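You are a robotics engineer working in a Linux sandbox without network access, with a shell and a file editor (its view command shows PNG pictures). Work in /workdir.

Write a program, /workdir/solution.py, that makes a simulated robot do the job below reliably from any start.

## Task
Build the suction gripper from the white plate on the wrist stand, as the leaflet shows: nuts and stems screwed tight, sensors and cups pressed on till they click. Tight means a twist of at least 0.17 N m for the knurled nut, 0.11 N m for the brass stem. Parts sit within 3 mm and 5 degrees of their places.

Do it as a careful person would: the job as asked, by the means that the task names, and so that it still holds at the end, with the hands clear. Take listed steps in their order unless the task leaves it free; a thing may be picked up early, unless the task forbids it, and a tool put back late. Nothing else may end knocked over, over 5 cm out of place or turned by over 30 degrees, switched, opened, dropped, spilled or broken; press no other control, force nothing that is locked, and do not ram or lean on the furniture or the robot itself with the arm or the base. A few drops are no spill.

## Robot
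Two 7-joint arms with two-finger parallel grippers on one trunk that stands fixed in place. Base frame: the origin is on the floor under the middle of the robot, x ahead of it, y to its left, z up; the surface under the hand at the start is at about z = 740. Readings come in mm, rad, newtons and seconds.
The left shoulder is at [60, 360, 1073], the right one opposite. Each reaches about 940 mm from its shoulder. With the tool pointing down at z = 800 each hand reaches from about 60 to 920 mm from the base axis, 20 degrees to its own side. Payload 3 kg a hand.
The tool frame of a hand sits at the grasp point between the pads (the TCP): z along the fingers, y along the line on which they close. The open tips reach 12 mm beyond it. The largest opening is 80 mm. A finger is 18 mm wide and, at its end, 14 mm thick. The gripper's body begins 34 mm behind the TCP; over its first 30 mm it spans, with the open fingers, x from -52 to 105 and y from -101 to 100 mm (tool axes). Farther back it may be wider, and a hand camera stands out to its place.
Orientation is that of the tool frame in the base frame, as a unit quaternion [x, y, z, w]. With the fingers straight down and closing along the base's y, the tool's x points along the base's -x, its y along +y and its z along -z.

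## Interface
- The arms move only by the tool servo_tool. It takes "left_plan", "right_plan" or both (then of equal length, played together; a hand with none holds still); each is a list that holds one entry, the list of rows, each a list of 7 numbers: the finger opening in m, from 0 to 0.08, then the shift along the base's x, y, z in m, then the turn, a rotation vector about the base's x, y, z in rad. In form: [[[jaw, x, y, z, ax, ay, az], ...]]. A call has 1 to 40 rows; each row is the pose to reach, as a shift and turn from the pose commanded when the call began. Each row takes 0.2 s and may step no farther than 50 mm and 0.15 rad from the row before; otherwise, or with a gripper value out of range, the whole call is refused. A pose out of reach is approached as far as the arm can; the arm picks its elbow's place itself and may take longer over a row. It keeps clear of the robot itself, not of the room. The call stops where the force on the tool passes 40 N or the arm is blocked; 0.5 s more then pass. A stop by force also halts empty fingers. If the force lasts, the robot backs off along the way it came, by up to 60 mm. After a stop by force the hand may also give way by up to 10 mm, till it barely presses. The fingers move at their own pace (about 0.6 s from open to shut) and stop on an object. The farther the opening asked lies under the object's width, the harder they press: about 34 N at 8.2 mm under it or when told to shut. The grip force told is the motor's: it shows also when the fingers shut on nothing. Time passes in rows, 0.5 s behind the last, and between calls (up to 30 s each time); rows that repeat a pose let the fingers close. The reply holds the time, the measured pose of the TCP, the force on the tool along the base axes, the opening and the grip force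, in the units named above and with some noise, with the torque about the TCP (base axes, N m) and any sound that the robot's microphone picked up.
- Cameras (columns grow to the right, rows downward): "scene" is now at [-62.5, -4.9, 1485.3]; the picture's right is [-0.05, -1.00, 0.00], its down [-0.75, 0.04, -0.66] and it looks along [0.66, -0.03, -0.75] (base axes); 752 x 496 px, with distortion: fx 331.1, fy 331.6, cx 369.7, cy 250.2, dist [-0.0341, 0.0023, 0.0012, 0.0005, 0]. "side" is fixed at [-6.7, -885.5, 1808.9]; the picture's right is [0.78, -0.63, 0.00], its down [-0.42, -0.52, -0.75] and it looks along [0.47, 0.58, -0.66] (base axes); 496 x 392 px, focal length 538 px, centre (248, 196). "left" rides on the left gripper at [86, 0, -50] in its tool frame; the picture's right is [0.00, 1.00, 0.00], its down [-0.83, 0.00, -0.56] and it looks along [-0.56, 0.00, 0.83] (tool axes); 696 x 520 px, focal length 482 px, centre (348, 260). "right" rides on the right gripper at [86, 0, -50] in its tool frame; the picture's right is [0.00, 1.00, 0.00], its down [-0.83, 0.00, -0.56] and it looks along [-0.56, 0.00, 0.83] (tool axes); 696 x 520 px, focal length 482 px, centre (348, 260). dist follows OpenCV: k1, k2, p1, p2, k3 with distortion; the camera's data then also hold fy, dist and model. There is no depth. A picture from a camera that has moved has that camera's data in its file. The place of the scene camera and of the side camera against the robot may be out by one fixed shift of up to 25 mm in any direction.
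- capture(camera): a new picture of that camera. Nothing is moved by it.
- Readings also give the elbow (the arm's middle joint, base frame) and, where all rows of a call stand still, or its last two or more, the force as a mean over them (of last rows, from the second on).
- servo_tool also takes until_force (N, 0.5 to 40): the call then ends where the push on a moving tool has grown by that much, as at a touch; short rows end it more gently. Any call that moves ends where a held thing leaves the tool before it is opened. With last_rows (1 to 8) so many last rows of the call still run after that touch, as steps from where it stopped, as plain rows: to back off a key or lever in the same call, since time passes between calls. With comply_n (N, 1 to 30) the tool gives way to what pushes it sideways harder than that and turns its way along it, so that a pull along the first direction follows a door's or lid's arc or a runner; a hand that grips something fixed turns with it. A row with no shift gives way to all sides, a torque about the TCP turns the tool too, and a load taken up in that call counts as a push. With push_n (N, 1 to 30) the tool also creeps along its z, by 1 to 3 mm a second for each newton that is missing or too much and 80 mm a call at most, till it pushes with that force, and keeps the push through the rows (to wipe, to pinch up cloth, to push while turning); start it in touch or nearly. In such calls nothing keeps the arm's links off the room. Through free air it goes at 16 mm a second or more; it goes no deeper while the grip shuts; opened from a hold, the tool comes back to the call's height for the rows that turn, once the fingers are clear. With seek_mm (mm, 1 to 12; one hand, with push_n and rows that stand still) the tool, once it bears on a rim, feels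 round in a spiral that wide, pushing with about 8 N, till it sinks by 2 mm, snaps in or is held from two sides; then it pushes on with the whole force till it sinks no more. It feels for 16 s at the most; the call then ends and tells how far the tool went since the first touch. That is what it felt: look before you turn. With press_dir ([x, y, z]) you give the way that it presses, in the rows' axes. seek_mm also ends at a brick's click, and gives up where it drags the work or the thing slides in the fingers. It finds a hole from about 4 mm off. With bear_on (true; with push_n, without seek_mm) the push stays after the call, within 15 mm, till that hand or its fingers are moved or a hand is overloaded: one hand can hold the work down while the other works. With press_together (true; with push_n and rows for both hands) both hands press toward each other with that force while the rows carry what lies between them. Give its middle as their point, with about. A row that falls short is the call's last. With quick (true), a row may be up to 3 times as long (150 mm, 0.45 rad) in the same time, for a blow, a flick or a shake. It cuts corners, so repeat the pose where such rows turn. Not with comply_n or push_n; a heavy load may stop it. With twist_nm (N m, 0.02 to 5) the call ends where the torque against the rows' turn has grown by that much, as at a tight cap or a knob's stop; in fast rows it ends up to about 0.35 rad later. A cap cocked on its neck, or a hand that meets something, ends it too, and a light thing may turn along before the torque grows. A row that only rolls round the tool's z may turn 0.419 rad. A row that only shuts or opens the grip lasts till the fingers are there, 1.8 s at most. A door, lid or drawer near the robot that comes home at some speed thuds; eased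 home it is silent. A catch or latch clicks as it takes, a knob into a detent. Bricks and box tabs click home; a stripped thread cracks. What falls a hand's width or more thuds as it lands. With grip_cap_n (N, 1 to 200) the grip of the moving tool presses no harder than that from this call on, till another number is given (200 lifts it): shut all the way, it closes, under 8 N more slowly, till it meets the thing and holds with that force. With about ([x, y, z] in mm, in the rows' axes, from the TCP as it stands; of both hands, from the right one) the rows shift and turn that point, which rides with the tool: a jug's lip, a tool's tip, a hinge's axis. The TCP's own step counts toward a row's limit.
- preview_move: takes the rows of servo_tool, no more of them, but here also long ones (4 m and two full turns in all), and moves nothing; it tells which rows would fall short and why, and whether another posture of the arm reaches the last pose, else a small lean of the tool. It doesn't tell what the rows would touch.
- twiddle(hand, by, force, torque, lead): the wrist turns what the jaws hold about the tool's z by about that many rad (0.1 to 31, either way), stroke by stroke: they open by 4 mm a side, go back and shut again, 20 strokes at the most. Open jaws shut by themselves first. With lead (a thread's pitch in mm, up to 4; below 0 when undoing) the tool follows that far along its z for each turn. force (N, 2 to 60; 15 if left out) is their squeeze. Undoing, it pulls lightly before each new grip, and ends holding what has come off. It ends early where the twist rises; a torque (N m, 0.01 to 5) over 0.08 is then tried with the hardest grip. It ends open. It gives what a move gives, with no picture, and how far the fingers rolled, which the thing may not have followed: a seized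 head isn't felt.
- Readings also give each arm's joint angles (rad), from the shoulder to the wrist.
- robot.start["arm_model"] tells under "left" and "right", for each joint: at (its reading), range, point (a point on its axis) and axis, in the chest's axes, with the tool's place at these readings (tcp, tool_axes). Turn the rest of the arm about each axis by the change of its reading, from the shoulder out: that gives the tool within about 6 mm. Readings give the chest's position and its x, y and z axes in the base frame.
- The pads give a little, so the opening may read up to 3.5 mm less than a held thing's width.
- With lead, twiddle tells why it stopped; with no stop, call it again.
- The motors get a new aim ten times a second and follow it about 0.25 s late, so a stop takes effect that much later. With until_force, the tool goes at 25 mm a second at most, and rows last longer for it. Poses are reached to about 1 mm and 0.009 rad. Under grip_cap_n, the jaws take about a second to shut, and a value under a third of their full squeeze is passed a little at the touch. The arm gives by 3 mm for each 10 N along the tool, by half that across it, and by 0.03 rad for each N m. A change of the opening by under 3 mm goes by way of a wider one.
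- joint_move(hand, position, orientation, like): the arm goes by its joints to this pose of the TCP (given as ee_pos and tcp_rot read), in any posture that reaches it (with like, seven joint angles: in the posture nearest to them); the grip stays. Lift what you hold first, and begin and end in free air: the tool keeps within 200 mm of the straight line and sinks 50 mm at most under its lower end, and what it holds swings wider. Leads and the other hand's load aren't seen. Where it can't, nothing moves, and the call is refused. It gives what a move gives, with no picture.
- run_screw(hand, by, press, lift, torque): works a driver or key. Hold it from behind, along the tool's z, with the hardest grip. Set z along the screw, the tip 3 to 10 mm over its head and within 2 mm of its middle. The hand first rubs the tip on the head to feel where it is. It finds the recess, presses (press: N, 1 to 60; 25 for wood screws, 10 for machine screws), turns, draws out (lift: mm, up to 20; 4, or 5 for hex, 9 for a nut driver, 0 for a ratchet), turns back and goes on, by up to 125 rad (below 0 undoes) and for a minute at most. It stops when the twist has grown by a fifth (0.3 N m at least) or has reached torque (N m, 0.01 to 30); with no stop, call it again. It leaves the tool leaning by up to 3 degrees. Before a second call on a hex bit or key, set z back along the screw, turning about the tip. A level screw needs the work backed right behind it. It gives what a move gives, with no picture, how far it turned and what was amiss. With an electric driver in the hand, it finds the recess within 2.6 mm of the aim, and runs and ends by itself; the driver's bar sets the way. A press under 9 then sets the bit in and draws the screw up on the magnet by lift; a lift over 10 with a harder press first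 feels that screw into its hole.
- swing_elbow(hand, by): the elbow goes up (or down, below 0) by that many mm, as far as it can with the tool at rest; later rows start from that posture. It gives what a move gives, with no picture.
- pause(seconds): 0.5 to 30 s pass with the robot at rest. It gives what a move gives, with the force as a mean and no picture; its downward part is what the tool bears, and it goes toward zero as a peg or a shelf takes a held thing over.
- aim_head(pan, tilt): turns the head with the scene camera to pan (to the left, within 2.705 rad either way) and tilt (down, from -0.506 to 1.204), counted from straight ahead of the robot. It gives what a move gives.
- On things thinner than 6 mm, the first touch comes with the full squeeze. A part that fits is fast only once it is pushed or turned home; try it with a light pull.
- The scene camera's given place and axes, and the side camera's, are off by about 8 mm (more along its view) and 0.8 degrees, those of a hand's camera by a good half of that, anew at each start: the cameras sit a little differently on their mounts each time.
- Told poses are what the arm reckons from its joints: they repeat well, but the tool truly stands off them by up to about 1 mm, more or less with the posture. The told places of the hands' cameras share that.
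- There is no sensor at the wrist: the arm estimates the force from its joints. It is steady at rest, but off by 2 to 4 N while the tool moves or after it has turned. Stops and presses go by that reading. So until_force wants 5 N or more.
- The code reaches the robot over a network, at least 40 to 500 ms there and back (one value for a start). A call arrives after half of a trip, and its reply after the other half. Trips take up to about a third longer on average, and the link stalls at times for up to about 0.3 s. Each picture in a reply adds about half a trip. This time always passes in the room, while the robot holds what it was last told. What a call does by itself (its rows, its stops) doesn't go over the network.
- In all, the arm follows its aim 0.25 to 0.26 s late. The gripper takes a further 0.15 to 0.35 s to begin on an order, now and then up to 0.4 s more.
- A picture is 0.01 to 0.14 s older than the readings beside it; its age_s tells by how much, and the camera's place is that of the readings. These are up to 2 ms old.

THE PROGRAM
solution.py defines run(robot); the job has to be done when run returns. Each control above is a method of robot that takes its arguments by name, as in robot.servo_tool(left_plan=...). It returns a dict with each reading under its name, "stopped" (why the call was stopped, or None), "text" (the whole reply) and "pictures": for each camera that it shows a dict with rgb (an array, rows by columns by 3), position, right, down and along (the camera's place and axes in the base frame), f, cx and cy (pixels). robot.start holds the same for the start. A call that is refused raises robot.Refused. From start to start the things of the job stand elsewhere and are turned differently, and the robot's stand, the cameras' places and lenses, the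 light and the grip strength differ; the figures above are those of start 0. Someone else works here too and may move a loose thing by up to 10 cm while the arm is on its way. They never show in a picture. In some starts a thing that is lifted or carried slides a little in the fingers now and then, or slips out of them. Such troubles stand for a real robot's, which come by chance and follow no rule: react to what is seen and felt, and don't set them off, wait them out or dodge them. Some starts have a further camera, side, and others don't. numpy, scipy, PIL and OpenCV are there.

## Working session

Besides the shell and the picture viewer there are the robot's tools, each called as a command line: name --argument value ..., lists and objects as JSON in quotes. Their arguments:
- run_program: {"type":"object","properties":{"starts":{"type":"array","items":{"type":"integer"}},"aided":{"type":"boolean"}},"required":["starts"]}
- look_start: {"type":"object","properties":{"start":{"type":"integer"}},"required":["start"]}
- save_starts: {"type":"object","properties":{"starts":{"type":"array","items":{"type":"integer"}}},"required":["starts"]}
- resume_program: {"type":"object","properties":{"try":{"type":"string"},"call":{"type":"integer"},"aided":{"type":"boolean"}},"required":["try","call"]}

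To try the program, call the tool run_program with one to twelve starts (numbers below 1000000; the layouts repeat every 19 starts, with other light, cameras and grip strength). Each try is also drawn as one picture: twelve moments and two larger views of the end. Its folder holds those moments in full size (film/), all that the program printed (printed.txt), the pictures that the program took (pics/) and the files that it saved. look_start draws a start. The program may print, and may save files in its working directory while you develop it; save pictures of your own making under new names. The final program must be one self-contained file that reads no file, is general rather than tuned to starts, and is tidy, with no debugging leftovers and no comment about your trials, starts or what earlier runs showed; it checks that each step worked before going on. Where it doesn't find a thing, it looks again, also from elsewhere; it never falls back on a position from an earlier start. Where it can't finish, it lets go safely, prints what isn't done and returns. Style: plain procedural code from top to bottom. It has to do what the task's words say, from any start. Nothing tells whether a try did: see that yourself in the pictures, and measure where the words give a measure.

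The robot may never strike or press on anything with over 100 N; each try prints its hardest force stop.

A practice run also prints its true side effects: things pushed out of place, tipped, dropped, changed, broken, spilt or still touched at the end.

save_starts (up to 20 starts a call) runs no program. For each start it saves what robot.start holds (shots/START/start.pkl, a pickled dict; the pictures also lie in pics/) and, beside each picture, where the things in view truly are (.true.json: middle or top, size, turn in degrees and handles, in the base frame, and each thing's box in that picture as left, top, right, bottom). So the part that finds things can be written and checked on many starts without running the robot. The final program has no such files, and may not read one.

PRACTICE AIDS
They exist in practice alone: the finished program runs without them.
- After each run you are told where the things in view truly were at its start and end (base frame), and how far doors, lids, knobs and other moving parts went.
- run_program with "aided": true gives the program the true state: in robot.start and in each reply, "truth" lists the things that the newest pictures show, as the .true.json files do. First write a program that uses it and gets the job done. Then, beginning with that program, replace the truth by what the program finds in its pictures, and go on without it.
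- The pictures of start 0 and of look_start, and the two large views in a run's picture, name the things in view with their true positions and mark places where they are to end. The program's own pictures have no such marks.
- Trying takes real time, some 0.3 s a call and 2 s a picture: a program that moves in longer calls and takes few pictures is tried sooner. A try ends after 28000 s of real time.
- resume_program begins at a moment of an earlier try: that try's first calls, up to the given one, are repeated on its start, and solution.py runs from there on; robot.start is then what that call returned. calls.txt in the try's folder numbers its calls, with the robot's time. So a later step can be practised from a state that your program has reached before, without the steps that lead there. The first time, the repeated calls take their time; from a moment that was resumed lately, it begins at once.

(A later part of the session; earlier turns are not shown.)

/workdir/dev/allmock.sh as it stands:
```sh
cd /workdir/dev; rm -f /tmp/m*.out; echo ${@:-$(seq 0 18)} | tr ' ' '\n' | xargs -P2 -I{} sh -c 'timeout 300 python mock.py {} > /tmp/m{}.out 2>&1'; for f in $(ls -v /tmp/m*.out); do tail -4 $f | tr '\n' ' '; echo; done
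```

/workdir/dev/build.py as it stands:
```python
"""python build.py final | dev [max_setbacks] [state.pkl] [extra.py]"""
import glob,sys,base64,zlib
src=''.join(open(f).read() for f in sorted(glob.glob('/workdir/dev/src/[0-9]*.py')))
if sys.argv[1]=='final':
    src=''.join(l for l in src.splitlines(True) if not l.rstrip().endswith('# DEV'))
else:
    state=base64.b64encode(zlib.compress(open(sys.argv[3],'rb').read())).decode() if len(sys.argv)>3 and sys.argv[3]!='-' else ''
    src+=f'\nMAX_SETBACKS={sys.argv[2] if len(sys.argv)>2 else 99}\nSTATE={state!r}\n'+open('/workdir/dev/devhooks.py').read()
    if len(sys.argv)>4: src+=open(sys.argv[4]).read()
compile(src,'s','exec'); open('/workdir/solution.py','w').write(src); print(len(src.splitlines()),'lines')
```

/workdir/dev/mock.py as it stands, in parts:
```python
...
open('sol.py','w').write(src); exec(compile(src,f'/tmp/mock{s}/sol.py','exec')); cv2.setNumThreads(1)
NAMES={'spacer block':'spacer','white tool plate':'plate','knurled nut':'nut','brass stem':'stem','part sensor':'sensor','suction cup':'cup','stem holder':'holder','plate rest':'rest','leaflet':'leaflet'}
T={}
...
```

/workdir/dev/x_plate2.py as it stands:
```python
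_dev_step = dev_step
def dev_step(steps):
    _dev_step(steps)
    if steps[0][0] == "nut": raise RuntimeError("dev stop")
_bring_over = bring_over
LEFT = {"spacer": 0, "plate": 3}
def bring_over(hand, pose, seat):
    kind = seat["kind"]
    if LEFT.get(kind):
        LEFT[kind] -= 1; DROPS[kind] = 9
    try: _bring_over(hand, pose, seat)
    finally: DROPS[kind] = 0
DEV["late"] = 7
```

```bash
cd /workdir/dev; nproc; free -g; cat /sys/fs/cgroup/memory.max 2>/dev/null; df -h /workdir | tail -1; tail -12 mock.py; sed -i "s/^NAMES={'spacer block'/face_down=lambda *a: False\nNAMES={'spacer block'/" mock.py; time bash allmock.sh 15 5 6 10
```

```text
2
               total        used        free      shared  buff/cache   available
Mem:               3           0           3           0           0           3
Swap:              0           0           0
/dev/vda        252G   17G   65G  21% /
                if w['kind']=='stand' and i>2:
                    x=STUDS[i-3]
                    for a,b in ((50,67),(68,75),(76,88)): L.append((placed(w,lathe((3.9,a),(3.9,b),x=x)),(235,235,235)))
                else: L.append((placed(w,p),c))
            L+=[(placed(w,p+.01*UP),(12,16,20)) for p in HOLES.get(w['kind'],[])]
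        L+=[(placed(STAND,p),(130,130,130)) for p in SCREWS]
        for P,c in sorted(L,key=lambda l:l[0][:,2].max()): poly(P,c)
        return {'pictures':{camera:{'rgb':cv2.resize(im,(696,520),interpolation=cv2.INTER_AREA),'position':v['eye'],'right':ax[0],'down':ax[1],'along':ax[2],'f':481.8,'cx':348,'cy':260}}}
M=Mock()
try: run(M)
except RuntimeError: pass
print(s,'worst gap',round(M.worst,1),'puts',open('trace.txt').read().count(' PUT '),'cpu',round(time.process_time()))
The suction gripper is built. time 1138.9999999999984 calls 785 pictures 148 setbacks 0 5 worst gap 3.2 puts 6 cpu 74 
The suction gripper is built. time 1132.7999999999984 calls 782 pictures 151 setbacks 0 6 worst gap 3.3 puts 7 cpu 84 
The suction gripper is built. time 1132.399999999998 calls 805 pictures 142 setbacks 0 10 worst gap 3.3 puts 8 cpu 68 
The suction gripper is built. time 1149.399999999999 calls 830 pictures 145 setbacks 0 15 worst gap 3.3 puts 9 cpu 77 
real	2m39.834s
user	5m2.835s
sys	0m0.623s
```

```bash
cd /workdir/dev; python build.py dev 9 - x_plate2.py
```

```text
1854 lines
```

run_program --starts '[100,105,106,108,110,128]' --aided true

```text
start 100: the program ran to its end; ended at 487 s after 317 calls; force stops 0; side effects: none; picture: runs/042_start100/film.png
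truly, at the start (base frame, mm): spacer block middle [496.0, -415.0, 749.0], turned 108.0 degrees; white tool plate middle [538.0, -89.0, 756.0], turned -95.0 degrees; knurled nut middle [620.0, 122.0, 747.0], turned 94.0 degrees; knurled nut middle [513.0, 292.0, 747.0], turned -140.0 degrees; brass stem middle [841.0, 268.0, 757.0], turned 105.0 degrees; brass stem middle [453.0, 79.0, 757.0], turned 152.0 degrees; brass stem middle [441.0, 283.0, 757.0], turned 148.0 degrees; brass stem middle [746.0, 225.0, 757.0], turned 119.0 degrees; part sensor middle [483.0, 207.0, 762.0], turned -89.0 degrees; part sensor middle [773.0, 43.0, 762.0], turned 80.0 degrees; suction cup middle [419.0, -152.0, 755.0], turned 59.0 degrees; suction cup middle [714.0, -156.0, 755.0], turned 126.0 degrees; suction cup middle [602.0, -322.0, 755.0], turned 12.0 degrees; suction cup middle [746.0, -6.0, 755.0], turned 17.0 degrees; stem holder middle [640.0, 255.0, 748.0], turned -90.0 degrees; plate rest middle [538.0, -89.0, 746.0], turned -95.0 degrees
truly, at the end (base frame, mm): spacer block middle [661.0, -50.0, 799.0], turned -90.0 degrees; white tool plate middle [590.0, -69.0, 758.0], turned -92.0 degrees; knurled nut middle [526.0, 162.0, 747.0], turned 124.0 degrees; knurled nut middle [513.0, 292.0, 747.0], turned -140.0 degrees; brass stem middle [455.0, 144.0, 757.0], turned 106.0 degrees; brass stem middle [453.0, 79.0, 757.0], turned 152.0 degrees; brass stem middle [441.0, 283.0, 757.0], turned 148.0 degrees; brass stem middle [746.0, 225.0, 757.0], turned 119.0 degrees; part sensor middle [483.0, 207.0, 762.0], turned -89.0 degrees; part sensor middle [490.0, 108.0, 762.0], turned 79.0 degrees; suction cup middle [419.0, -152.0, 755.0], turned 59.0 degrees; suction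 cup middle [455.0, -18.0, 755.0], turned 125.0 degrees; suction cup middle [602.0, -322.0, 755.0], turned 12.0 degrees; suction cup middle [437.0, -233.0, 755.0], turned 17.0 degrees
Setback with the plate: the plate has slipped out of the fingers
Setback with the plate: the plate is no longer where it was
Setback with the plate: the plate is no longer where it was
Setback with the plate: the plate is no longer where it was
time 486.9 calls 317 pictures 93 setbacks 4

start 105: the program ran to its end; ended at 1343 s after 692 calls; force stops 0; side effects: none; picture: runs/042_start105/film.png
truly, at the start (base frame, mm): spacer block middle [518.0, -420.0, 749.0], turned -17.0 degrees; white tool plate middle [607.0, -175.0, 756.0], turned -84.0 degrees; knurled nut middle [477.0, -42.0, 747.0], turned 175.0 degrees; knurled nut middle [737.0, 75.0, 747.0], turned -42.0 degrees; brass stem middle [567.0, 164.0, 757.0], turned 118.0 degrees; brass stem middle [793.0, 21.0, 757.0], turned 48.0 degrees; brass stem middle [785.0, 198.0, 757.0], turned 5.0 degrees; brass stem middle [853.0, 248.0, 757.0], turned -137.0 degrees; part sensor middle [722.0, 356.0, 762.0], turned -130.0 degrees; part sensor middle [800.0, 142.0, 762.0], turned -123.0 degrees; suction cup middle [714.0, -256.0, 755.0], turned -167.0 degrees; suction cup middle [608.0, -532.0, 755.0], turned 103.0 degrees; suction cup middle [828.0, -218.0, 755.0], turned 155.0 degrees; suction cup middle [814.0, -132.0, 755.0], turned -42.0 degrees; plate rest middle [607.0, -175.0, 746.0], turned -84.0 degrees; stem holder middle [690.0, 205.0, 748.0], turned -90.0 degrees
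truly, at the end (base frame, mm): spacer block middle [711.0, -100.0, 799.0], turned 90.0 degrees; white tool plate middle [614.0, -112.0, 750.0], turned -94.0 degrees; knurled nut middle [490.0, 90.0, 747.0], turned 180.0 degrees; knurled nut middle [491.0, 143.0, 747.0], turned -46.0 degrees; brass stem middle [567.0, 164.0, 757.0], turned 118.0 degrees; brass stem middle [509.0, 215.0, 757.0], turned 54.0 degrees; brass stem middle [785.0, 198.0, 757.0], turned 5.0 degrees; brass stem middle [489.0, 36.0, 757.0], turned -24.0 degrees; part sensor middle [722.0, 356.0, 762.0], turned -130.0 degrees; part sensor middle [800.0, 142.0, 762.0], turned -123.0 degrees; suction cup middle [472.0, 270.0, 755.0], turned -169.0 degrees; suction cup middle [608.0, -532.0, 755.0], turned 103.0 degrees; suction cup middle [562.0, 269.0, 755.0], turned 155.0 degrees; suction cup middle [472.0, -217.0, 755.0], turned -43.0 degrees; plate rest middle [551.0, -182.0, 746.0], turned -79.0 degrees; leaflet middle [989.0, -49.0, 873.0], turned -86.0 degrees
Setback with the spacer: the nut is no longer where it was
Setback with the spacer: the stem has slipped out of the fingers
Setback with the spacer: the spacer has slipped out of the fingers
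Setback with the plate: the plate has slipped out of the fingers
Setback with the plate: the plate has slipped out of the fingers
Setback with the plate: no plate can be picked up
Setback with the plate: no plate can be picked up
Setback with the plate: no plate can be picked up
time 1341.9 calls 692 pictures 194 setbacks 8

start 106: the program ran to its end; ended at 397 s after 215 calls; force stops 0; side effects: none; picture: runs/042_start106/film.png
truly, at the start (base frame, mm): spacer block middle [713.0, -557.0, 749.0], turned -173.0 degrees; white tool plate middle [551.0, -80.0, 756.0], turned -91.0 degrees; knurled nut middle [543.0, 166.0, 747.0], turned 22.0 degrees; knurled nut middle [797.0, 134.0, 747.0], turned -163.0 degrees; brass stem middle [664.0, 276.0, 757.0], turned -125.0 degrees; brass stem middle [810.0, -202.0, 757.0], turned -34.0 degrees; brass stem middle [470.0, 196.0, 757.0], turned -74.0 degrees; brass stem middle [716.0, -36.0, 757.0], turned 26.0 degrees; part sensor middle [598.0, 193.0, 762.0], turned -112.0 degrees; part sensor middle [519.0, 216.0, 762.0], turned 134.0 degrees; suction cup middle [651.0, -244.0, 755.0], turned 7.0 degrees; suction cup middle [698.0, -475.0, 755.0], turned -133.0 degrees; suction cup middle [771.0, -360.0, 755.0], turned -21.0 degrees; suction cup middle [479.0, -416.0, 755.0], turned 96.0 degrees; stem holder middle [690.0, 155.0, 748.0], turned -90.0 degrees; plate rest middle [551.0, -80.0, 746.0], turned -91.0 degrees
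truly, at the end (base frame, mm): spacer block middle [710.0, -150.0, 799.0], turned -89.0 degrees; white tool plate middle [710.0, -150.0, 812.0], turned -90.0 degrees; knurled nut middle [543.0, 166.0, 747.0], turned 22.0 degrees; knurled nut middle [797.0, 134.0, 747.0], turned -163.0 degrees; brass stem middle [664.0, 276.0, 757.0], turned -125.0 degrees; brass stem middle [470.0, -17.0, 757.0], turned -35.0 degrees; brass stem middle [470.0, 196.0, 757.0], turned -74.0 degrees; brass stem middle [472.0, 127.0, 757.0], turned 55.0 degrees; part sensor middle [598.0, 193.0, 762.0], turned -112.0 degrees; part sensor middle [519.0, 216.0, 762.0], turned 134.0 degrees; suction cup middle [471.0, -143.0, 755.0], turned 8.0 degrees; suction cup middle [698.0, -475.0, 755.0], turned -133.0 degrees; suction cup middle [472.0, -215.0, 755.0], turned -21.0 degrees; suction cup middle [479.0, -416.0, 755.0], turned 96.0 degrees; plate rest middle [551.0, -80.0, 746.0], turned -91.0 degrees; leaflet middle [974.0, -128.0, 873.0], turned -96.0 degrees
Setback with the plate: the plate has slipped out of the fingers
time 396.0 calls 215 pictures 63 setbacks 1

start 108: the program ran to its end; ended at 874 s after 521 calls; force stops 0; side effects: none; picture: runs/042_start108/film.png
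truly, at the start (base frame, mm): spacer block middle [738.0, -209.0, 749.0], turned -8.0 degrees; white tool plate middle [543.0, -87.0, 756.0], turned -85.0 degrees; knurled nut middle [565.0, 196.0, 747.0], turned -5.0 degrees; knurled nut middle [805.0, 75.0, 747.0], turned 144.0 degrees; brass stem middle [561.0, 252.0, 757.0], turned 104.0 degrees; brass stem middle [766.0, 386.0, 757.0], turned 121.0 degrees; brass stem middle [862.0, 199.0, 757.0], turned -172.0 degrees; brass stem middle [602.0, 150.0, 757.0], turned -2.0 degrees; part sensor middle [742.0, 113.0, 762.0], turned 65.0 degrees; part sensor middle [807.0, 165.0, 762.0], turned 141.0 degrees; suction cup middle [828.0, -107.0, 755.0], turned -42.0 degrees; suction cup middle [512.0, -386.0, 755.0], turned -50.0 degrees; suction cup middle [631.0, -314.0, 755.0], turned 30.0 degrees; suction cup middle [821.0, -351.0, 755.0], turned -143.0 degrees; plate rest middle [543.0, -87.0, 746.0], turned -85.0 degrees; stem holder middle [690.0, 255.0, 748.0], turned -90.0 degrees
truly, at the end (base frame, mm): spacer block middle [710.0, -50.0, 799.0], turned 91.0 degrees; white tool plate middle [810.0, -48.0, 744.0], turned -89.0 degrees; knurled nut middle [565.0, 196.0, 747.0], turned -5.0 degrees; knurled nut middle [490.0, 252.0, 747.0], turned 143.0 degrees; brass stem middle [561.0, 252.0, 757.0], turned 104.0 degrees; brass stem middle [766.0, 386.0, 757.0], turned 121.0 degrees; brass stem middle [473.0, -35.0, 757.0], turned -172.0 degrees; brass stem middle [471.0, -89.0, 757.0], turned -2.0 degrees; part sensor middle [489.0, 180.0, 762.0], turned 66.0 degrees; part sensor middle [525.0, 145.0, 762.0], turned 141.0 degrees; suction cup middle [472.0, -162.0, 755.0], turned -42.0 degrees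; suction cup middle [512.0, -386.0, 755.0], turned -50.0 degrees; suction cup middle [631.0, -314.0, 755.0], turned 30.0 degrees; suction cup middle [821.0, -351.0, 755.0], turned -143.0 degrees; plate rest middle [543.0, -87.0, 746.0], turned -84.0 degrees; leaflet middle [977.0, -67.0, 873.0], turned -93.0 degrees
Setback with the plate: the plate has slipped out of the fingers
Setback with the plate: the plate has slipped out of the fingers
Setback with the plate: the plate has slipped out of the fingers
Setback with the plate: no plate can be picked up
Setback with the plate: no plate can be picked up
Setback with the plate: no plate can be picked up
time 874.2 calls 521 pictures 156 setbacks 6

start 110: the program ran to its end; ended at 2084 s after 987 calls; force stops 0; side effects: vg plate on the floor; vg eye0 on the floor; vg cup0 on the floor; picture: runs/042_start110/film.png
truly, at the start (base frame, mm): spacer block middle [749.0, -239.0, 749.0], turned 121.0 degrees; white tool plate middle [604.0, 13.0, 756.0], turned -94.0 degrees; knurled nut middle [793.0, 119.0, 747.0], turned 129.0 degrees; knurled nut middle [730.0, 160.0, 747.0], turned 174.0 degrees; brass stem middle [484.0, 125.0, 757.0], turned -159.0 degrees; brass stem middle [858.0, 432.0, 757.0], turned -139.0 degrees; brass stem middle [567.0, 310.0, 757.0], turned 106.0 degrees; brass stem middle [784.0, 57.0, 757.0], turned -83.0 degrees; part sensor middle [504.0, 47.0, 762.0], turned 107.0 degrees; part sensor middle [879.0, 356.0, 762.0], turned 142.0 degrees; suction cup middle [803.0, -114.0, 755.0], turned 21.0 degrees; suction cup middle [779.0, -443.0, 755.0], turned -147.0 degrees; suction cup middle [468.0, -77.0, 755.0], turned -31.0 degrees; suction cup middle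 [659.0, -225.0, 755.0], turned -8.0 degrees; plate rest middle [604.0, 13.0, 746.0], turned -94.0 degrees; stem holder middle [690.0, 305.0, 748.0], turned -90.0 degrees
truly, at the end (base frame, mm): spacer block middle [710.0, 0.0, 799.0], turned -90.0 degrees; white tool plate middle [247.0, 104.0, 40.0], turned 144.0 degrees; knurled nut middle [634.0, -290.0, 747.0], turned 60.0 degrees; knurled nut middle [562.0, -233.0, 747.0], turned -90.0 degrees; brass stem middle [723.0, -270.0, 757.0], turned -159.0 degrees; brass stem middle [491.0, 270.0, 757.0], turned -133.0 degrees; brass stem middle [567.0, 310.0, 757.0], turned 106.0 degrees; brass stem middle [544.0, 234.0, 757.0], turned -50.0 degrees; part sensor middle [371.0, -202.0, 8.0], turned 62.0 degrees; part sensor middle [471.0, 217.0, 762.0], turned -3.0 degrees; suction cup middle [254.0, -270.0, 16.0], turned -50.0 degrees; suction cup middle [779.0, -443.0, 755.0], turned -147.0 degrees; suction cup middle [490.0, -288.0, 755.0], turned -58.0 degrees; suction cup middle [491.0, -216.0, 755.0], turned -8.0 degrees; plate rest middle [551.0, 14.0, 746.0], turned -89.0 degrees; leaflet middle [953.0, 113.0, 873.0], turned -87.0 degrees
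Setback with the spacer: the plate has slipped out of the fingers
Setback with the spacer: the spacer has slipped out of the fingers
Setback with the plate: the plate has slipped out of the fingers
Setback with the plate: the plate has slipped out of the fingers
Setback with the plate: the plate has slipped out of the fingers
Setback with the plate: the plate has slipped out of the fingers
Setback with the plate: no plate can be picked up
Setback with the plate: no plate can be picked up
Setback with the plate: no plate can be picked up
time 2083.6 calls 987 pictures 286 setbacks 9

start 128: the program ran to its end; ended at 728 s after 385 calls; force stops 0; side effects: none; picture: runs/042_start128/film.png
truly, at the start (base frame, mm): spacer block middle [744.0, -454.0, 749.0], turned 147.0 degrees; white tool plate middle [476.0, -25.0, 756.0], turned -103.0 degrees; knurled nut middle [519.0, 230.0, 747.0], turned -98.0 degrees; knurled nut middle [579.0, 143.0, 747.0], turned -82.0 degrees; brass stem middle [502.0, 344.0, 757.0], turned 110.0 degrees; brass stem middle [599.0, 373.0, 757.0], turned 172.0 degrees; brass stem middle [583.0, 69.0, 757.0], turned 60.0 degrees; brass stem middle [506.0, 289.0, 757.0], turned -49.0 degrees; part sensor middle [545.0, 317.0, 762.0], turned -175.0 degrees; part sensor middle [770.0, 345.0, 762.0], turned 56.0 degrees; suction cup middle [686.0, -249.0, 755.0], turned -35.0 degrees; suction cup middle [576.0, -280.0, 755.0], turned -71.0 degrees; suction cup middle [716.0, -152.0, 755.0], turned 35.0 degrees; suction cup middle [623.0, -199.0, 755.0], turned 79.0 degrees; stem holder middle [640.0, 255.0, 748.0], turned -90.0 degrees; plate rest middle [476.0, -25.0, 746.0], turned -103.0 degrees
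truly, at the end (base frame, mm): spacer block middle [660.0, -50.0, 799.0], turned -90.0 degrees; white tool plate middle [741.0, -48.0, 744.0], turned -88.0 degrees; knurled nut middle [519.0, 230.0, 747.0], turned -98.0 degrees; knurled nut middle [418.0, 72.0, 747.0], turned -82.0 degrees; brass stem middle [502.0, 344.0, 757.0], turned 110.0 degrees; brass stem middle [599.0, 373.0, 757.0], turned 172.0 degrees; brass stem middle [434.0, 216.0, 757.0], turned 60.0 degrees; brass stem middle [506.0, 289.0, 757.0], turned -49.0 degrees; part sensor middle [545.0, 317.0, 762.0], turned -175.0 degrees; part sensor middle [770.0, 345.0, 762.0], turned 56.0 degrees; suction cup middle [508.0, -271.0, 755.0], turned -35.0 degrees; suction cup middle [576.0, -280.0, 755.0], turned -71.0 degrees; suction cup middle [437.0, 145.0, 755.0], turned 35.0 degrees; suction cup middle [436.0, -271.0, 755.0], turned 79.0 degrees; plate rest middle [476.0, -25.0, 746.0], turned -103.0 degrees; leaflet middle [914.0, -90.0, 873.0], turned -88.0 degrees
Setback with the spacer: the spacer does not go in
Setback with the plate: the plate has slipped out of the fingers
Setback with the plate: the plate did not get to its rest: stopped in row 7 (right hand): the held thing left the tool; the commanded pose is now the measured one
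Setback with the plate: no plate can be picked up
Setback with the plate: no plate can be picked up
Setback with the plate: no plate can be picked up
time 727.2 calls 385 pictures 122 setbacks 6
```

```bash
cd /workdir/dev; for s in 100 105 108; do echo == $s; grep "SETBACK\|PRACTICE\|CARRY\|INSPECT .* plate\|lies ('plate\|PUT .* plate\|GRASP .* plate" /workdir/runs/042_start$s/trace.txt | sed 's/np.float64//g; s/array//g; s/  */ /g' | cut -c1-200 | tail -22; done
```

```text
== 100
[49 89s p22] lies ('plate(538.4,-89.4,751.6 y84.9 t0 s0.86)', (1.11)) ('plate(538.4,-89.5,751.6 y84.9 t0 s0.86)', (0.95))
[49 89s p22] INSPECT left plate(538.7,-89.5,752.0 y85.1 t0 s0.86) -> plate(538.4,-89.4,751.6 y84.9 t0 s0.86) last view 1.0 [-0.11 -0.03 -0. ]
[54 94s p22] GRASP left plate(538.4,-89.4,751.6 y84.9 t0 s0.86) [538.42 -89.45 760.64 -1.66 0. ] load [ 0.13 -0. 8.86] opening 55.9
[59 100s p23] PUT left plate(535.6,-89.0,752.0 y84.9 t0 s0.86) [535.7 -89.17 760.18 -1.66 0. ]
[197 298s p49] lies ('plate(536.4,-88.5,751.2 y85.6 t0 s0.86)', (1.08)) ('plate(536.4,-88.5,751.2 y85.6 t0 s0.86)', (0.93))
[197 298s p49] INSPECT right plate(535.6,-89.0,752.0 y84.9 t0 s0.86) -> plate(536.4,-88.5,751.2 y85.6 t0 s0.86) last view 0.97 [-0.04 0.04 -0. ]
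[201 304s p49] GRASP right plate(536.4,-88.5,751.2 y85.6 t0 s0.86) [528.41 -87.93 760.23 1.49 0. ] load [-0.28 -0. 8.69] opening 55.9
[203 308s p49] PRACTICE DROP plate 6 10 [640.9 -55.6 859.3] bring_over>bring_over>travel>move
[204 309s p49] SETBACK the plate has slipped out of the fingers @ run>fit_part>bring_over>bring_over>travel>move>send>send
[235 348s p63] lies ('plate(774.0,-649.0,828.0 y-0.0 t0 s0.84)', (0.38)) ('plate(762.2,-642.5,839.3 y-1.2 t2 s0.84)', (0.23))
[244 370s p65] lies ('plate(774.0,-650.8,828.0 y0.5 t0 s0.84)', (0.15)) ('plate(773.1,-641.3,827.9 y4.6 t5 s0.84)', (0.0))
[244 370s p65] INSPECT right plate(774.0,-649.0,828.0 y-0.0 t0 s0.84) -> plate(774.0,-650.8,828.0 y0.5 t0 s0.84) last view 0.0 [ 0. -0.02 0. ]
[244 370s p65] SETBACK the plate is no longer where it was @ run>fit_part>make_room><genexpr>>shift>carry_out>inspect
[272 408s p77] lies ('plate(772.7,-649.0,828.0 y-0.1 t0 s0.87)', (0.38)) ('plate(772.4,-649.2,828.2 y-0.1 t1 s0.87)', (0.23))
[281 431s p79] lies ('plate(772.5,-642.0,828.0 y1.8 t0 s0.87)', (0.15)) ('plate(771.7,-639.8,827.9 y5.8 t7 s0.87)', (0.0))
[281 431s p79] INSPECT right plate(772.7,-649.0,828.0 y-0.1 t0 s0.87) -> plate(772.5,-642.0,828.0 y1.8 t0 s0.87) last view 0.0 [ 0.01 -0.18 0. ]
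[281 431s p79] SETBACK the plate is no longer where it was @ run>fit_part>make_room><genexpr>>shift>carry_out>inspect
[308 464s p91] lies ('plate(771.9,-648.9,828.0 y0.0 t0 s0.87)', (0.41)) ('plate(772.2,-649.6,826.8 y-0.0 t0 s0.87)', (0.25))
[317 487s p93] lies ('plate(771.9,-644.8,828.0 y0.6 t0 s0.87)', (0.15)) ('plate(770.2,-638.7,826.9 y8.0 t9 s0.87)', (0.12))
[317 487s p93] INSPECT right plate(771.9,-648.9,828.0 y0.0 t0 s0.87) -> plate(771.9,-644.8,828.0 y0.6 t0 s0.87) last view 0.0 [ 0.01 -0.87 0. ]
[317 487s p93] SETBACK the plate is no longer where it was @ run>fit_part>make_room><genexpr>>shift>carry_out>inspect
== 105
[202 361s p61] lies ('plate(590.5,-178.6,751.9 y95.1 t0 s0.84)', (0.97)) ('plate(590.7,-178.4,751.4 y94.9 t1 s0.84)', (0.83))
[300 542s p77] SETBACK the spacer has slipped out of the fingers @ run>fit_part>bring_over>bring_over>travel>move>send>send
[332 597s p91] lies ('plate(589.9,-177.6,751.1 y95.1 t0 s0.82)', (0.93)) ('plate(589.9,-177.6,750.9 y95.0 t1 s0.82)', (0.79))
[369 669s p102] lies ('plate(589.1,-176.5,751.8 y95.3 t0 s0.82)', (1.03)) ('plate(589.1,-176.5,751.8 y95.2 t1 s0.82)', (0.88))
[369 669s p102] INSPECT right plate(589.9,-177.6,751.1 y95.1 t0 s0.82) -> plate(589.1,-176.5,751.8 y95.3 t0 s0.82) last view 0.93 [ 0.06 0.06 -0. ]
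[373 675s p102] GRASP right plate(589.1,-176.5,751.8 y95.3 t0 s0.82) [ 581.13 -177.24 760.79 1.66 0. ] load [ 0.05 -0. 9.32] opening 55.8
[375 680s p102] PRACTICE DROP plate 8 12 [ 710.4 -100.4 858.7] bring_over>bring_over>travel>move
[376 682s p102] SETBACK the plate has slipped out of the fingers @ run>fit_part>bring_over>bring_over>travel>move>send>send
[408 734s p116] lies ('plate(620.4,-137.7,749.7 y83.1 t1 s0.76)', (0.77)) ('plate(621.0,-138.1,749.7 y83.0 t8 s0.76)', (0.86))
[408 734s p116] CARRY plate(621.0,-138.1,749.7 y83.0 t8 s0.76) plate(589.3,-177.0,752.0 y95.4 t0 s0.00) 40.0 {'left': (([641.95, 25.43, 754.2 , -1.69, 0. ]), ([573.8 , -12.7 , 754.2 , -1.48, 0. ])), '
[451 842s p128] lies ('plate(589.7,-178.0,751.1 y94.5 t0 s0.80)', (0.97)) ('plate(589.7,-178.0,750.9 y94.4 t0 s0.80)', (0.83))
[461 865s p132] lies ('plate(589.0,-176.6,751.8 y94.6 t0 s0.80)', (1.05)) ('plate(588.9,-176.6,752.1 y94.5 t1 s0.80)', (0.91))
[461 865s p132] INSPECT right plate(589.7,-178.0,751.1 y94.5 t0 s0.80) -> plate(589.0,-176.6,751.8 y94.6 t0 s0.80) last view 0.94 [ 0.01 0.35 -0. ]
[465 871s p132] GRASP right plate(589.0,-176.6,751.8 y94.6 t0 s0.80) [ 580.99 -177.17 760.84 1.65 0. ] load [ 0.21 -0. 9.38] opening 55.8
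[467 877s p132] PRACTICE DROP plate 10 13 [710.4 -99.6 859.4] bring_over>bring_over>travel>move
[468 878s p132] SETBACK the plate has slipped out of the fingers @ run>fit_part>bring_over>bring_over>travel>move>send>send
[500 929s p146] lies ('plate(615.0,-113.0,743.8 y86.1 t0 s0.81)', (0.84)) ('plate(613.9,-113.4,746.3 y85.6 t2 s0.81)', (0.82))
[625 1201s p166] SETBACK no plate can be picked up @ run>fit_part>fetch
[652 1243s p178] lies ('plate(615.7,-112.9,743.1 y86.3 t0 s0.81)', (0.83)) ('plate(614.3,-113.9,746.1 y85.6 t2 s0.81)', (0.77))
[659 1273s p180] SETBACK no plate can be picked up @ run>fit_part>fetch
[686 1314s p192] lies ('plate(615.0,-112.3,743.6 y86.1 t1 s0.81)', (0.85)) ('plate(614.0,-112.7,745.8 y85.6 t2 s0.81)', (0.82))
[692 1342s p194] SETBACK no plate can be picked up @ run>fit_part>fetch
== 108
[204 304s p57] lies ('plate(633.3,-66.0,745.6 y94.1 t0 s0.75)', (0.96)) ('plate(634.4,-66.0,746.5 y94.2 t10 s0.75)', (1.04))
[204 304s p57] CARRY plate(634.4,-66.0,746.5 y94.2 t10 s0.75) plate(544.0,-86.4,752.0 y95.1 t0 s0.00) 40.0 {'left': (([623.73, 78.62, 754.2 , -1.5 , 0. ]), ([531.14, 58.08, 754.2 , -1.48, 0. ])), 'rig
[245 393s p69] lies ('plate(545.0,-86.2,752.6 y95.0 t0 s0.86)', (1.08)) ('plate(545.0,-86.2,752.7 y95.1 t0 s0.86)', (0.93))
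[256 418s p73] lies ('plate(544.2,-85.8,751.9 y95.1 t0 s0.86)', (1.04)) ('plate(544.3,-85.7,751.8 y95.1 t1 s0.86)', (0.89))
[256 418s p73] INSPECT right plate(545.0,-86.2,752.6 y95.0 t0 s0.86) -> plate(544.2,-85.8,751.9 y95.1 t0 s0.86) last view 0.94 [ 0.03 -0.09 -0. ]
[260 423s p73] GRASP right plate(544.2,-85.8,751.9 y95.1 t0 s0.86) [544.24 -85.84 760.93 1.66 0. ] load [-0.19 -0. 8.96] opening 55.9
[262 429s p73] PRACTICE DROP plate 10 14 [711.5 -49.7 858.6] bring_over>bring_over>travel>move
[263 430s p73] SETBACK the plate has slipped out of the fingers @ run>fit_part>bring_over>bring_over>travel>move>send>send
[295 470s p87] lies ('plate(637.0,-60.2,745.9 y88.0 t0 s0.73)', (0.92)) ('plate(638.4,-60.2,746.9 y88.1 t11 s0.73)', (1.02))
[313 508s p90] CARRY plate(638.4,-60.2,746.9 y88.1 t11 s0.73) plate(544.5,-86.2,752.0 y95.1 t0 s0.00) 40.0 {'left': (([643.21, 84.68, 754.2 , -1.6 , 0. ]), ([531.6 , 58.19, 754.2 , -1.48, 0. ])), 'rig
[354 593s p102] lies ('plate(545.3,-86.3,753.1 y95.0 t0 s0.84)', (1.06)) ('plate(545.2,-86.4,753.2 y95.0 t0 s0.84)', (0.91))
[365 615s p106] lies ('plate(544.3,-86.1,751.6 y94.9 t0 s0.84)', (1.02)) ('plate(544.3,-86.0,751.4 y94.8 t1 s0.84)', (0.87))
[365 615s p106] INSPECT right plate(545.3,-86.3,753.1 y95.0 t0 s0.84) -> plate(544.3,-86.1,751.6 y94.9 t0 s0.84) last view 0.91 [-0.03 -0.11 -0. ]
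[369 620s p106] GRASP right plate(544.3,-86.1,751.6 y94.9 t0 s0.84) [548.25 -85.8 760.63 1.66 0. ] load [-0.14 0. 8.78] opening 55.9
[371 626s p106] PRACTICE DROP plate 12 14 [711.6 -49.1 858.8] bring_over>bring_over>travel>move
[372 627s p106] SETBACK the plate has slipped out of the fingers @ run>fit_part>bring_over>bring_over>travel>move>send>send
[405 672s p120] lies ('plate(811.7,-47.8,741.1 y90.5 t0 s0.85)', (1.05)) ('plate(811.6,-47.8,741.3 y90.5 t0 s0.85)', (0.9))
[452 758s p128] SETBACK no plate can be picked up @ run>fit_part>fetch
[479 792s p140] lies ('plate(811.6,-47.8,741.2 y90.6 t0 s0.85)', (1.05)) ('plate(811.5,-47.9,741.3 y90.6 t0 s0.85)', (0.9))
[487 818s p142] SETBACK no plate can be picked up @ run>fit_part>fetch
[514 852s p154] lies ('plate(811.5,-47.8,740.9 y90.6 t0 s0.85)', (1.04)) ('plate(811.5,-47.8,741.1 y90.6 t0 s0.85)', (0.88))
[521 874s p156] SETBACK no plate can be picked up @ run>fit_part>fetch
```

```bash
cd /workdir/dev; for s in 110 128; do echo == $s; grep "SETBACK\|PRACTICE\|CARRY\|shades\|lies ('plate\|PUT \|GRASP .* plate" /workdir/runs/042_start$s/trace.txt | sed 's/np.float64//g; s/array//g; s/  */ /g' | cut -c1-190 | tail -62; done
```

```text
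== 110
[88 188s p36] lies ('plate(599.6,13.8,751.8 y86.0 t0 s0.84)', (1.02)) ('plate(599.7,13.8,751.8 y85.9 t1 s0.84)', (0.89))
[88 188s p36] shades 0.8 0.7
[93 196s p36] GRASP right plate(599.6,13.8,751.8 y86.0 t0 s0.84) [599.58 13.83 760.79 1.5 0. ] load [ 0.31 -0. 8.91] opening 55.6
[98 204s p37] PUT right plate(586.4,14.2,752.0 y86.2 t0 s0.84) [586.67 14.31 760.3 1.51 0. ]
[116 236s p40] PUT right cup(490.9,-215.7,740.0 y0.4 t0 s0.91) [ 490.21 -215.91 764.48 0.26 0. ]
[136 273s p43] PUT left nut(508.8,198.4,740.0 y-0.0 t0 s0.82) [508.18 198.06 754.18 -0.26 0. ]
[157 307s p46] PUT left stem(490.6,270.3,740.0 y-15.1 t0 s0.77) [490.1 270.3 762.4 -0.24 0.22]
[178 345s p49] PUT right cup(490.2,-143.9,740.0 y-29.7 t0 s0.91) [ 490. -144.2 765.1 -0.52 0.22]
[199 383s p52] PUT left nut(490.3,-17.5,740.0 y0.1 t0 s0.84) [490. -17.97 754.21 0.52 -0. ]
[228 436s p57] PUT left stem(543.6,234.6,740.0 y8.6 t0 s0.73) [543.4 233.9 761.6 0.18 0. ]
[248 473s p60] PUT left sensor(525.2,145.2,740.0 y90.1 t0 s0.81) [523.46 141.52 769.54 0.79 0.44]
[269 510s p64] SETBACK the spacer has slipped out of the fingers @ run>fit_part>bring_over>bring_over>travel>move>send>send
[303 570s p78] lies ('plate(587.5,15.2,750.8 y86.4 t0 s0.86)', (1.05)) ('plate(587.7,15.2,750.6 y86.4 t2 s0.86)', (0.9))
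[311 600s p80] lies ('plate(586.5,15.2,751.2 y86.6 t0 s0.86)', (1.04)) ('plate(586.6,15.2,751.0 y86.6 t1 s0.86)', (0.88))
[311 600s p80] shades 0.81 0.78
[316 608s p80] GRASP left plate(586.5,15.2,751.2 y86.6 t0 s0.86) [586.49 15.26 760.17 -1.63 0. ] load [-0.04 0. 9.33] opening 55.6
[321 615s p81] PUT left plate(586.1,13.6,752.0 y86.1 t0 s0.86) [586.64 14.05 760.68 -1.64 -0. ]
[366 690s p92] lies ('plate(586.4,12.2,752.2 y85.8 t0 s0.86)', (0.94)) ('plate(586.4,12.2,752.2 y85.8 t0 s0.86)', (0.79))
[366 690s p92] shades 0.79 0.71
[370 697s p92] GRASP right plate(586.4,12.2,752.2 y85.8 t0 s0.86) [578.45 12.8 761.18 1.5 0. ] load [-0.35 -0. 9.14] opening 55.6
[372 702s p92] PRACTICE DROP plate 7 11 [709.9 0. 858.2] bring_over>bring_over>travel>move
[373 704s p92] SETBACK the plate has slipped out of the fingers @ run>fit_part>bring_over>bring_over>travel>move>send>send
[406 755s p106] lies ('plate(595.7,6.4,750.4 y87.8 t0 s0.83)', (1.06)) ('plate(595.8,6.4,750.2 y87.8 t1 s0.83)', (0.91))
[406 755s p106] CARRY plate(595.7,6.4,750.4 y87.8 t0 s0.83) plate(586.5,14.2,752.0 y86.2 t0 s0.00) 40.0 {'left': (([602.55, 181.3 , 754.2 , -1.61, 0. ]), ([598.05, 188.85, 754.2 , -1.64, 0. 
[449 866s p118] lies ('plate(586.9,13.8,750.9 y86.4 t0 s0.85)', (1.03)) ('plate(587.1,13.8,750.8 y86.4 t1 s0.85)', (0.88))
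[455 887s p120] lies ('plate(586.9,13.2,752.2 y86.1 t0 s0.85)', (0.98)) ('plate(586.9,13.1,752.2 y86.1 t1 s0.85)', (0.82))
[455 887s p120] shades 1.0 1.0
[467 904s p122] GRASP right plate(586.9,13.2,752.2 y86.1 t0 s0.85) [578.88 13.71 761.17 1.5 0. ] load [-0.34 -0. 8.54] opening 55.6
[485 965s p123] PRACTICE DROP plate 21 23 [709.6 -0.1 859.3] bring_over>bring_over>travel>move
[486 967s p123] SETBACK the plate has slipped out of the fingers @ run>fit_part>bring_over>bring_over>travel>move>send>send
[519 1018s p137] lies ('plate(638.3,0.6,743.6 y90.6 t0 s0.74)', (0.9)) ('plate(640.2,0.5,744.7 y90.6 t15 s0.74)', (0.96))
[519 1018s p137] CARRY plate(640.2,0.5,744.7 y90.6 t15 s0.74) plate(576.6,13.8,752.0 y91.1 t0 s0.00) 60.0 {'left': (([638.55, 165.5 , 754.2 , -1.56, 0. ]), ([573.28, 178.79, 754.2 , -1.55, 0
[561 1125s p149] lies ('plate(577.0,13.8,750.9 y91.0 t0 s0.83)', (1.05)) ('plate(577.1,13.8,750.8 y91.1 t1 s0.83)', (0.91))
[567 1148s p151] lies ('plate(576.6,13.1,752.2 y90.7 t0 s0.83)', (0.98)) ('plate(576.8,13.1,752.2 y90.6 t2 s0.83)', (0.8))
[567 1148s p151] shades 0.79 0.72
[585 1180s p154] PUT right nut(562.6,-234.1,740.0 y90.0 t0 s0.85) [ 562.18 -235.02 756.32 1.57 0.44]
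[601 1210s p158] lies ('plate(576.8,12.5,752.7 y90.5 t0 s0.83)', (0.87)) ('plate(576.9,12.5,752.6 y90.5 t2 s0.83)', (0.78))
[601 1210s p158] shades 0.8 0.77
[605 1218s p158] GRASP right plate(576.8,12.5,752.7 y90.5 t0 s0.83) [576.75 12.49 761.66 1.58 0. ] load [-0.22 0. 9.54] opening 55.6
[607 1222s p158] PRACTICE DROP plate 7 11 [709.8 0.2 858.4] bring_over>bring_over>travel>move
[608 1224s p158] SETBACK the plate has slipped out of the fingers @ run>fit_part>bring_over>bring_over>travel>move>send>send
[641 1275s p172] lies ('plate(498.6,7.4,744.5 y76.1 t0 s0.79)', (0.82)) ('plate(498.4,7.7,747.2 y76.4 t3 s0.79)', (0.92))
[666 1333s p184] lies ('plate(498.3,7.8,747.0 y76.4 t2 s0.73)', (1.0)) ('plate(498.3,7.8,747.3 y76.4 t3 s0.73)', (0.9))
[684 1391s p187] PUT right sensor(447.3,-129.2,740.0 y-146.2 t0 s0.67) [ 455.1 -124.25 787.34 0.59 -1.13]
[705 1429s p190] PUT right sensor(515.8,153.3,755.0 y-34.0 t0 s0.59) [508. 158.2 797. 2.55 -1.13]
[724 1465s p193] PUT right sensor(471.6,217.2,740.0 y-34.5 t0 s0.87) [471.1 216.3 771.5 0.71 -0. ]
[742 1554s p196] PUT right cup(490.1,-288.2,740.0 y-29.9 t0 s0.91) [ 487.4 -285.3 765.3 -0.79 -0.11]
[769 1618s p201] PUT right nut(634.2,-288.4,740.0 y-59.8 t0 s0.67) [ 632.3 -281.5 761.3 1.83 -0.88]
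[787 1672s p204] PUT right stem(723.6,-270.4,740.0 y20.9 t0 s0.73) [ 720.04 -269.39 761.06 -0.18 0. ]
[801 1693s p208] lies ('plate(498.4,7.2,748.2 y76.4 t2 s0.73)', (1.0)) ('plate(498.5,7.3,747.9 y76.3 t2 s0.73)', (0.83))
[801 1693s p208] shades 1.0 1.0
[805 1700s p208] GRASP right plate(498.4,7.2,748.2 y76.4 t2 s0.73) [490.59 8.78 757.22 1.33 0. ] load [-0.45 -0. 8.77] opening 56.0
[807 1708s p208] SETBACK the plate has slipped out of the fingers @ run>fit_part>fetch>turn_over>travel>move>send>send
[834 1752s p220] lies ('plate(613.1,-610.5,828.0 y-0.1 t0 s0.59)', (0.32)) ('plate(614.1,-611.9,821.0 y0.6 t7 s0.59)', (0.3))
[859 1808s p232] lies ('plate(927.4,149.8,752.5 y92.0 t0 s0.49)', (0.26)) ('plate(897.3,144.1,796.0 y95.1 t2 s0.49)', (0.08))
[866 1834s p234] SETBACK no plate can be picked up @ run>fit_part>fetch
[893 1878s p246] lies ('plate(613.6,-610.6,828.0 y-0.1 t0 s0.59)', (0.33)) ('plate(611.2,-609.2,827.8 y0.9 t6 s0.59)', (0.18))
[918 1932s p258] lies ('plate(927.4,149.6,752.6 y91.9 t0 s0.49)', (0.26)) ('plate(895.9,142.2,797.9 y94.8 t4 s0.49)', (0.11))
[925 1955s p260] SETBACK no plate can be picked up @ run>fit_part>fetch
[953 2004s p272] lies ('plate(613.2,-610.6,828.0 y-0.1 t0 s0.59)', (0.33)) ('plate(611.3,-607.2,837.7 y-0.7 t6 s0.59)', (0.17))
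[980 2062s p284] lies ('plate(927.7,149.5,752.5 y91.9 t0 s0.49)', (0.27)) ('plate(898.2,140.6,793.1 y92.8 t8 s0.49)', (0.22))
[987 2084s p286] SETBACK no plate can be picked up @ run>fit_part>fetch
== 128
[59 121s p23] PUT left stem(435.9,215.6,740.0 y0.1 t0 s0.81) [435.94 216.06 761.03 0.01 -0. ]
[78 154s p26] PUT right cup(435.8,-270.5,740.0 y-0.0 t0 s0.96) [ 436. -270.03 764.15 0.26 -0. ]
[96 181s p29] PUT right cup(508.3,-270.6,740.0 y-0.0 t0 s0.97) [ 508.3 -269.9 765.3 0.26 -0. ]
[114 211s p32] PUT right cup(437.1,144.5,740.0 y0.3 t0 s0.93) [436.09 144.03 764.39 1.57 -0. ]
[133 237s p35] PUT right nut(418.6,72.3,740.0 y-0.2 t0 s0.86) [418.03 72.09 754.18 0.52 0. ]
[157 294s p40] SETBACK the spacer does not go in @ run>fit_part>insert
[163 304s p41] PUT right spacer(670.9,-324.4,740.0 y-88.8 t0 s0.85) [ 670.5 -324.8 758.9 1.6 0.03]
[194 351s p55] lies ('plate(476.2,-25.1,752.5 y77.0 t0 s0.87)', (1.14)) ('plate(476.2,-25.2,752.7 y77.0 t0 s0.87)', (0.99))
[231 422s p66] lies ('plate(476.2,-24.3,751.7 y77.1 t0 s0.87)', (1.08)) ('plate(476.3,-24.3,751.6 y77.1 t1 s0.87)', (0.92))
[231 422s p66] shades 0.8 0.71
[235 428s p66] GRASP right plate(476.2,-24.3,751.7 y77.1 t0 s0.87) [476.24 -24.28 760.71 1.35 0. ] load [ 0.22 -0. 8.79] opening 55.9
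[237 434s p66] PRACTICE DROP plate 13 15 [660.4 -50.5 858.8] bring_over>bring_over>travel>move
[238 436s p66] SETBACK the plate has slipped out of the fingers @ run>fit_part>bring_over>bring_over>travel>move>send>send
[269 479s p80] lies ('plate(732.7,-49.0,746.5 y92.9 t0 s0.85)', (0.74)) ('plate(730.8,-49.0,748.2 y93.0 t16 s0.85)', (1.05))
[269 479s p80] CARRY plate(730.8,-49.0,748.2 y93.0 t16 s0.85) plate(476.5,-24.8,752.0 y77.0 t0 s0.00) 120.0 {'left': (([724.29, 75.81, 754.2 , -1.52, 0. ]), ([504.71, 96.97, 754.2 , -1.8 , 0
[284 533s p80] SETBACK the plate did not get to its rest: stopped in row 7 (right hand): the held thing left the tool; the commanded pose is now the measured one @ run>fit_part>make_room><ge
[314 584s p92] lies ('plate(741.6,-48.7,740.7 y92.4 t0 s0.88)', (1.1)) ('plate(741.5,-48.7,740.8 y92.4 t1 s0.88)', (0.96))
[319 605s p94] SETBACK no plate can be picked up @ run>fit_part>fetch
[346 645s p106] lies ('plate(741.7,-48.5,740.6 y92.3 t0 s0.88)', (1.08)) ('plate(741.6,-48.5,740.7 y92.4 t1 s0.88)', (0.93))
[353 666s p108] SETBACK no plate can be picked up @ run>fit_part>fetch
[380 707s p120] lies ('plate(741.6,-48.6,740.8 y92.4 t0 s0.88)', (1.09)) ('plate(741.5,-48.6,740.9 y92.4 t1 s0.88)', (0.94))
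[385 727s p122] SETBACK no plate can be picked up @ run>fit_part>fetch
```

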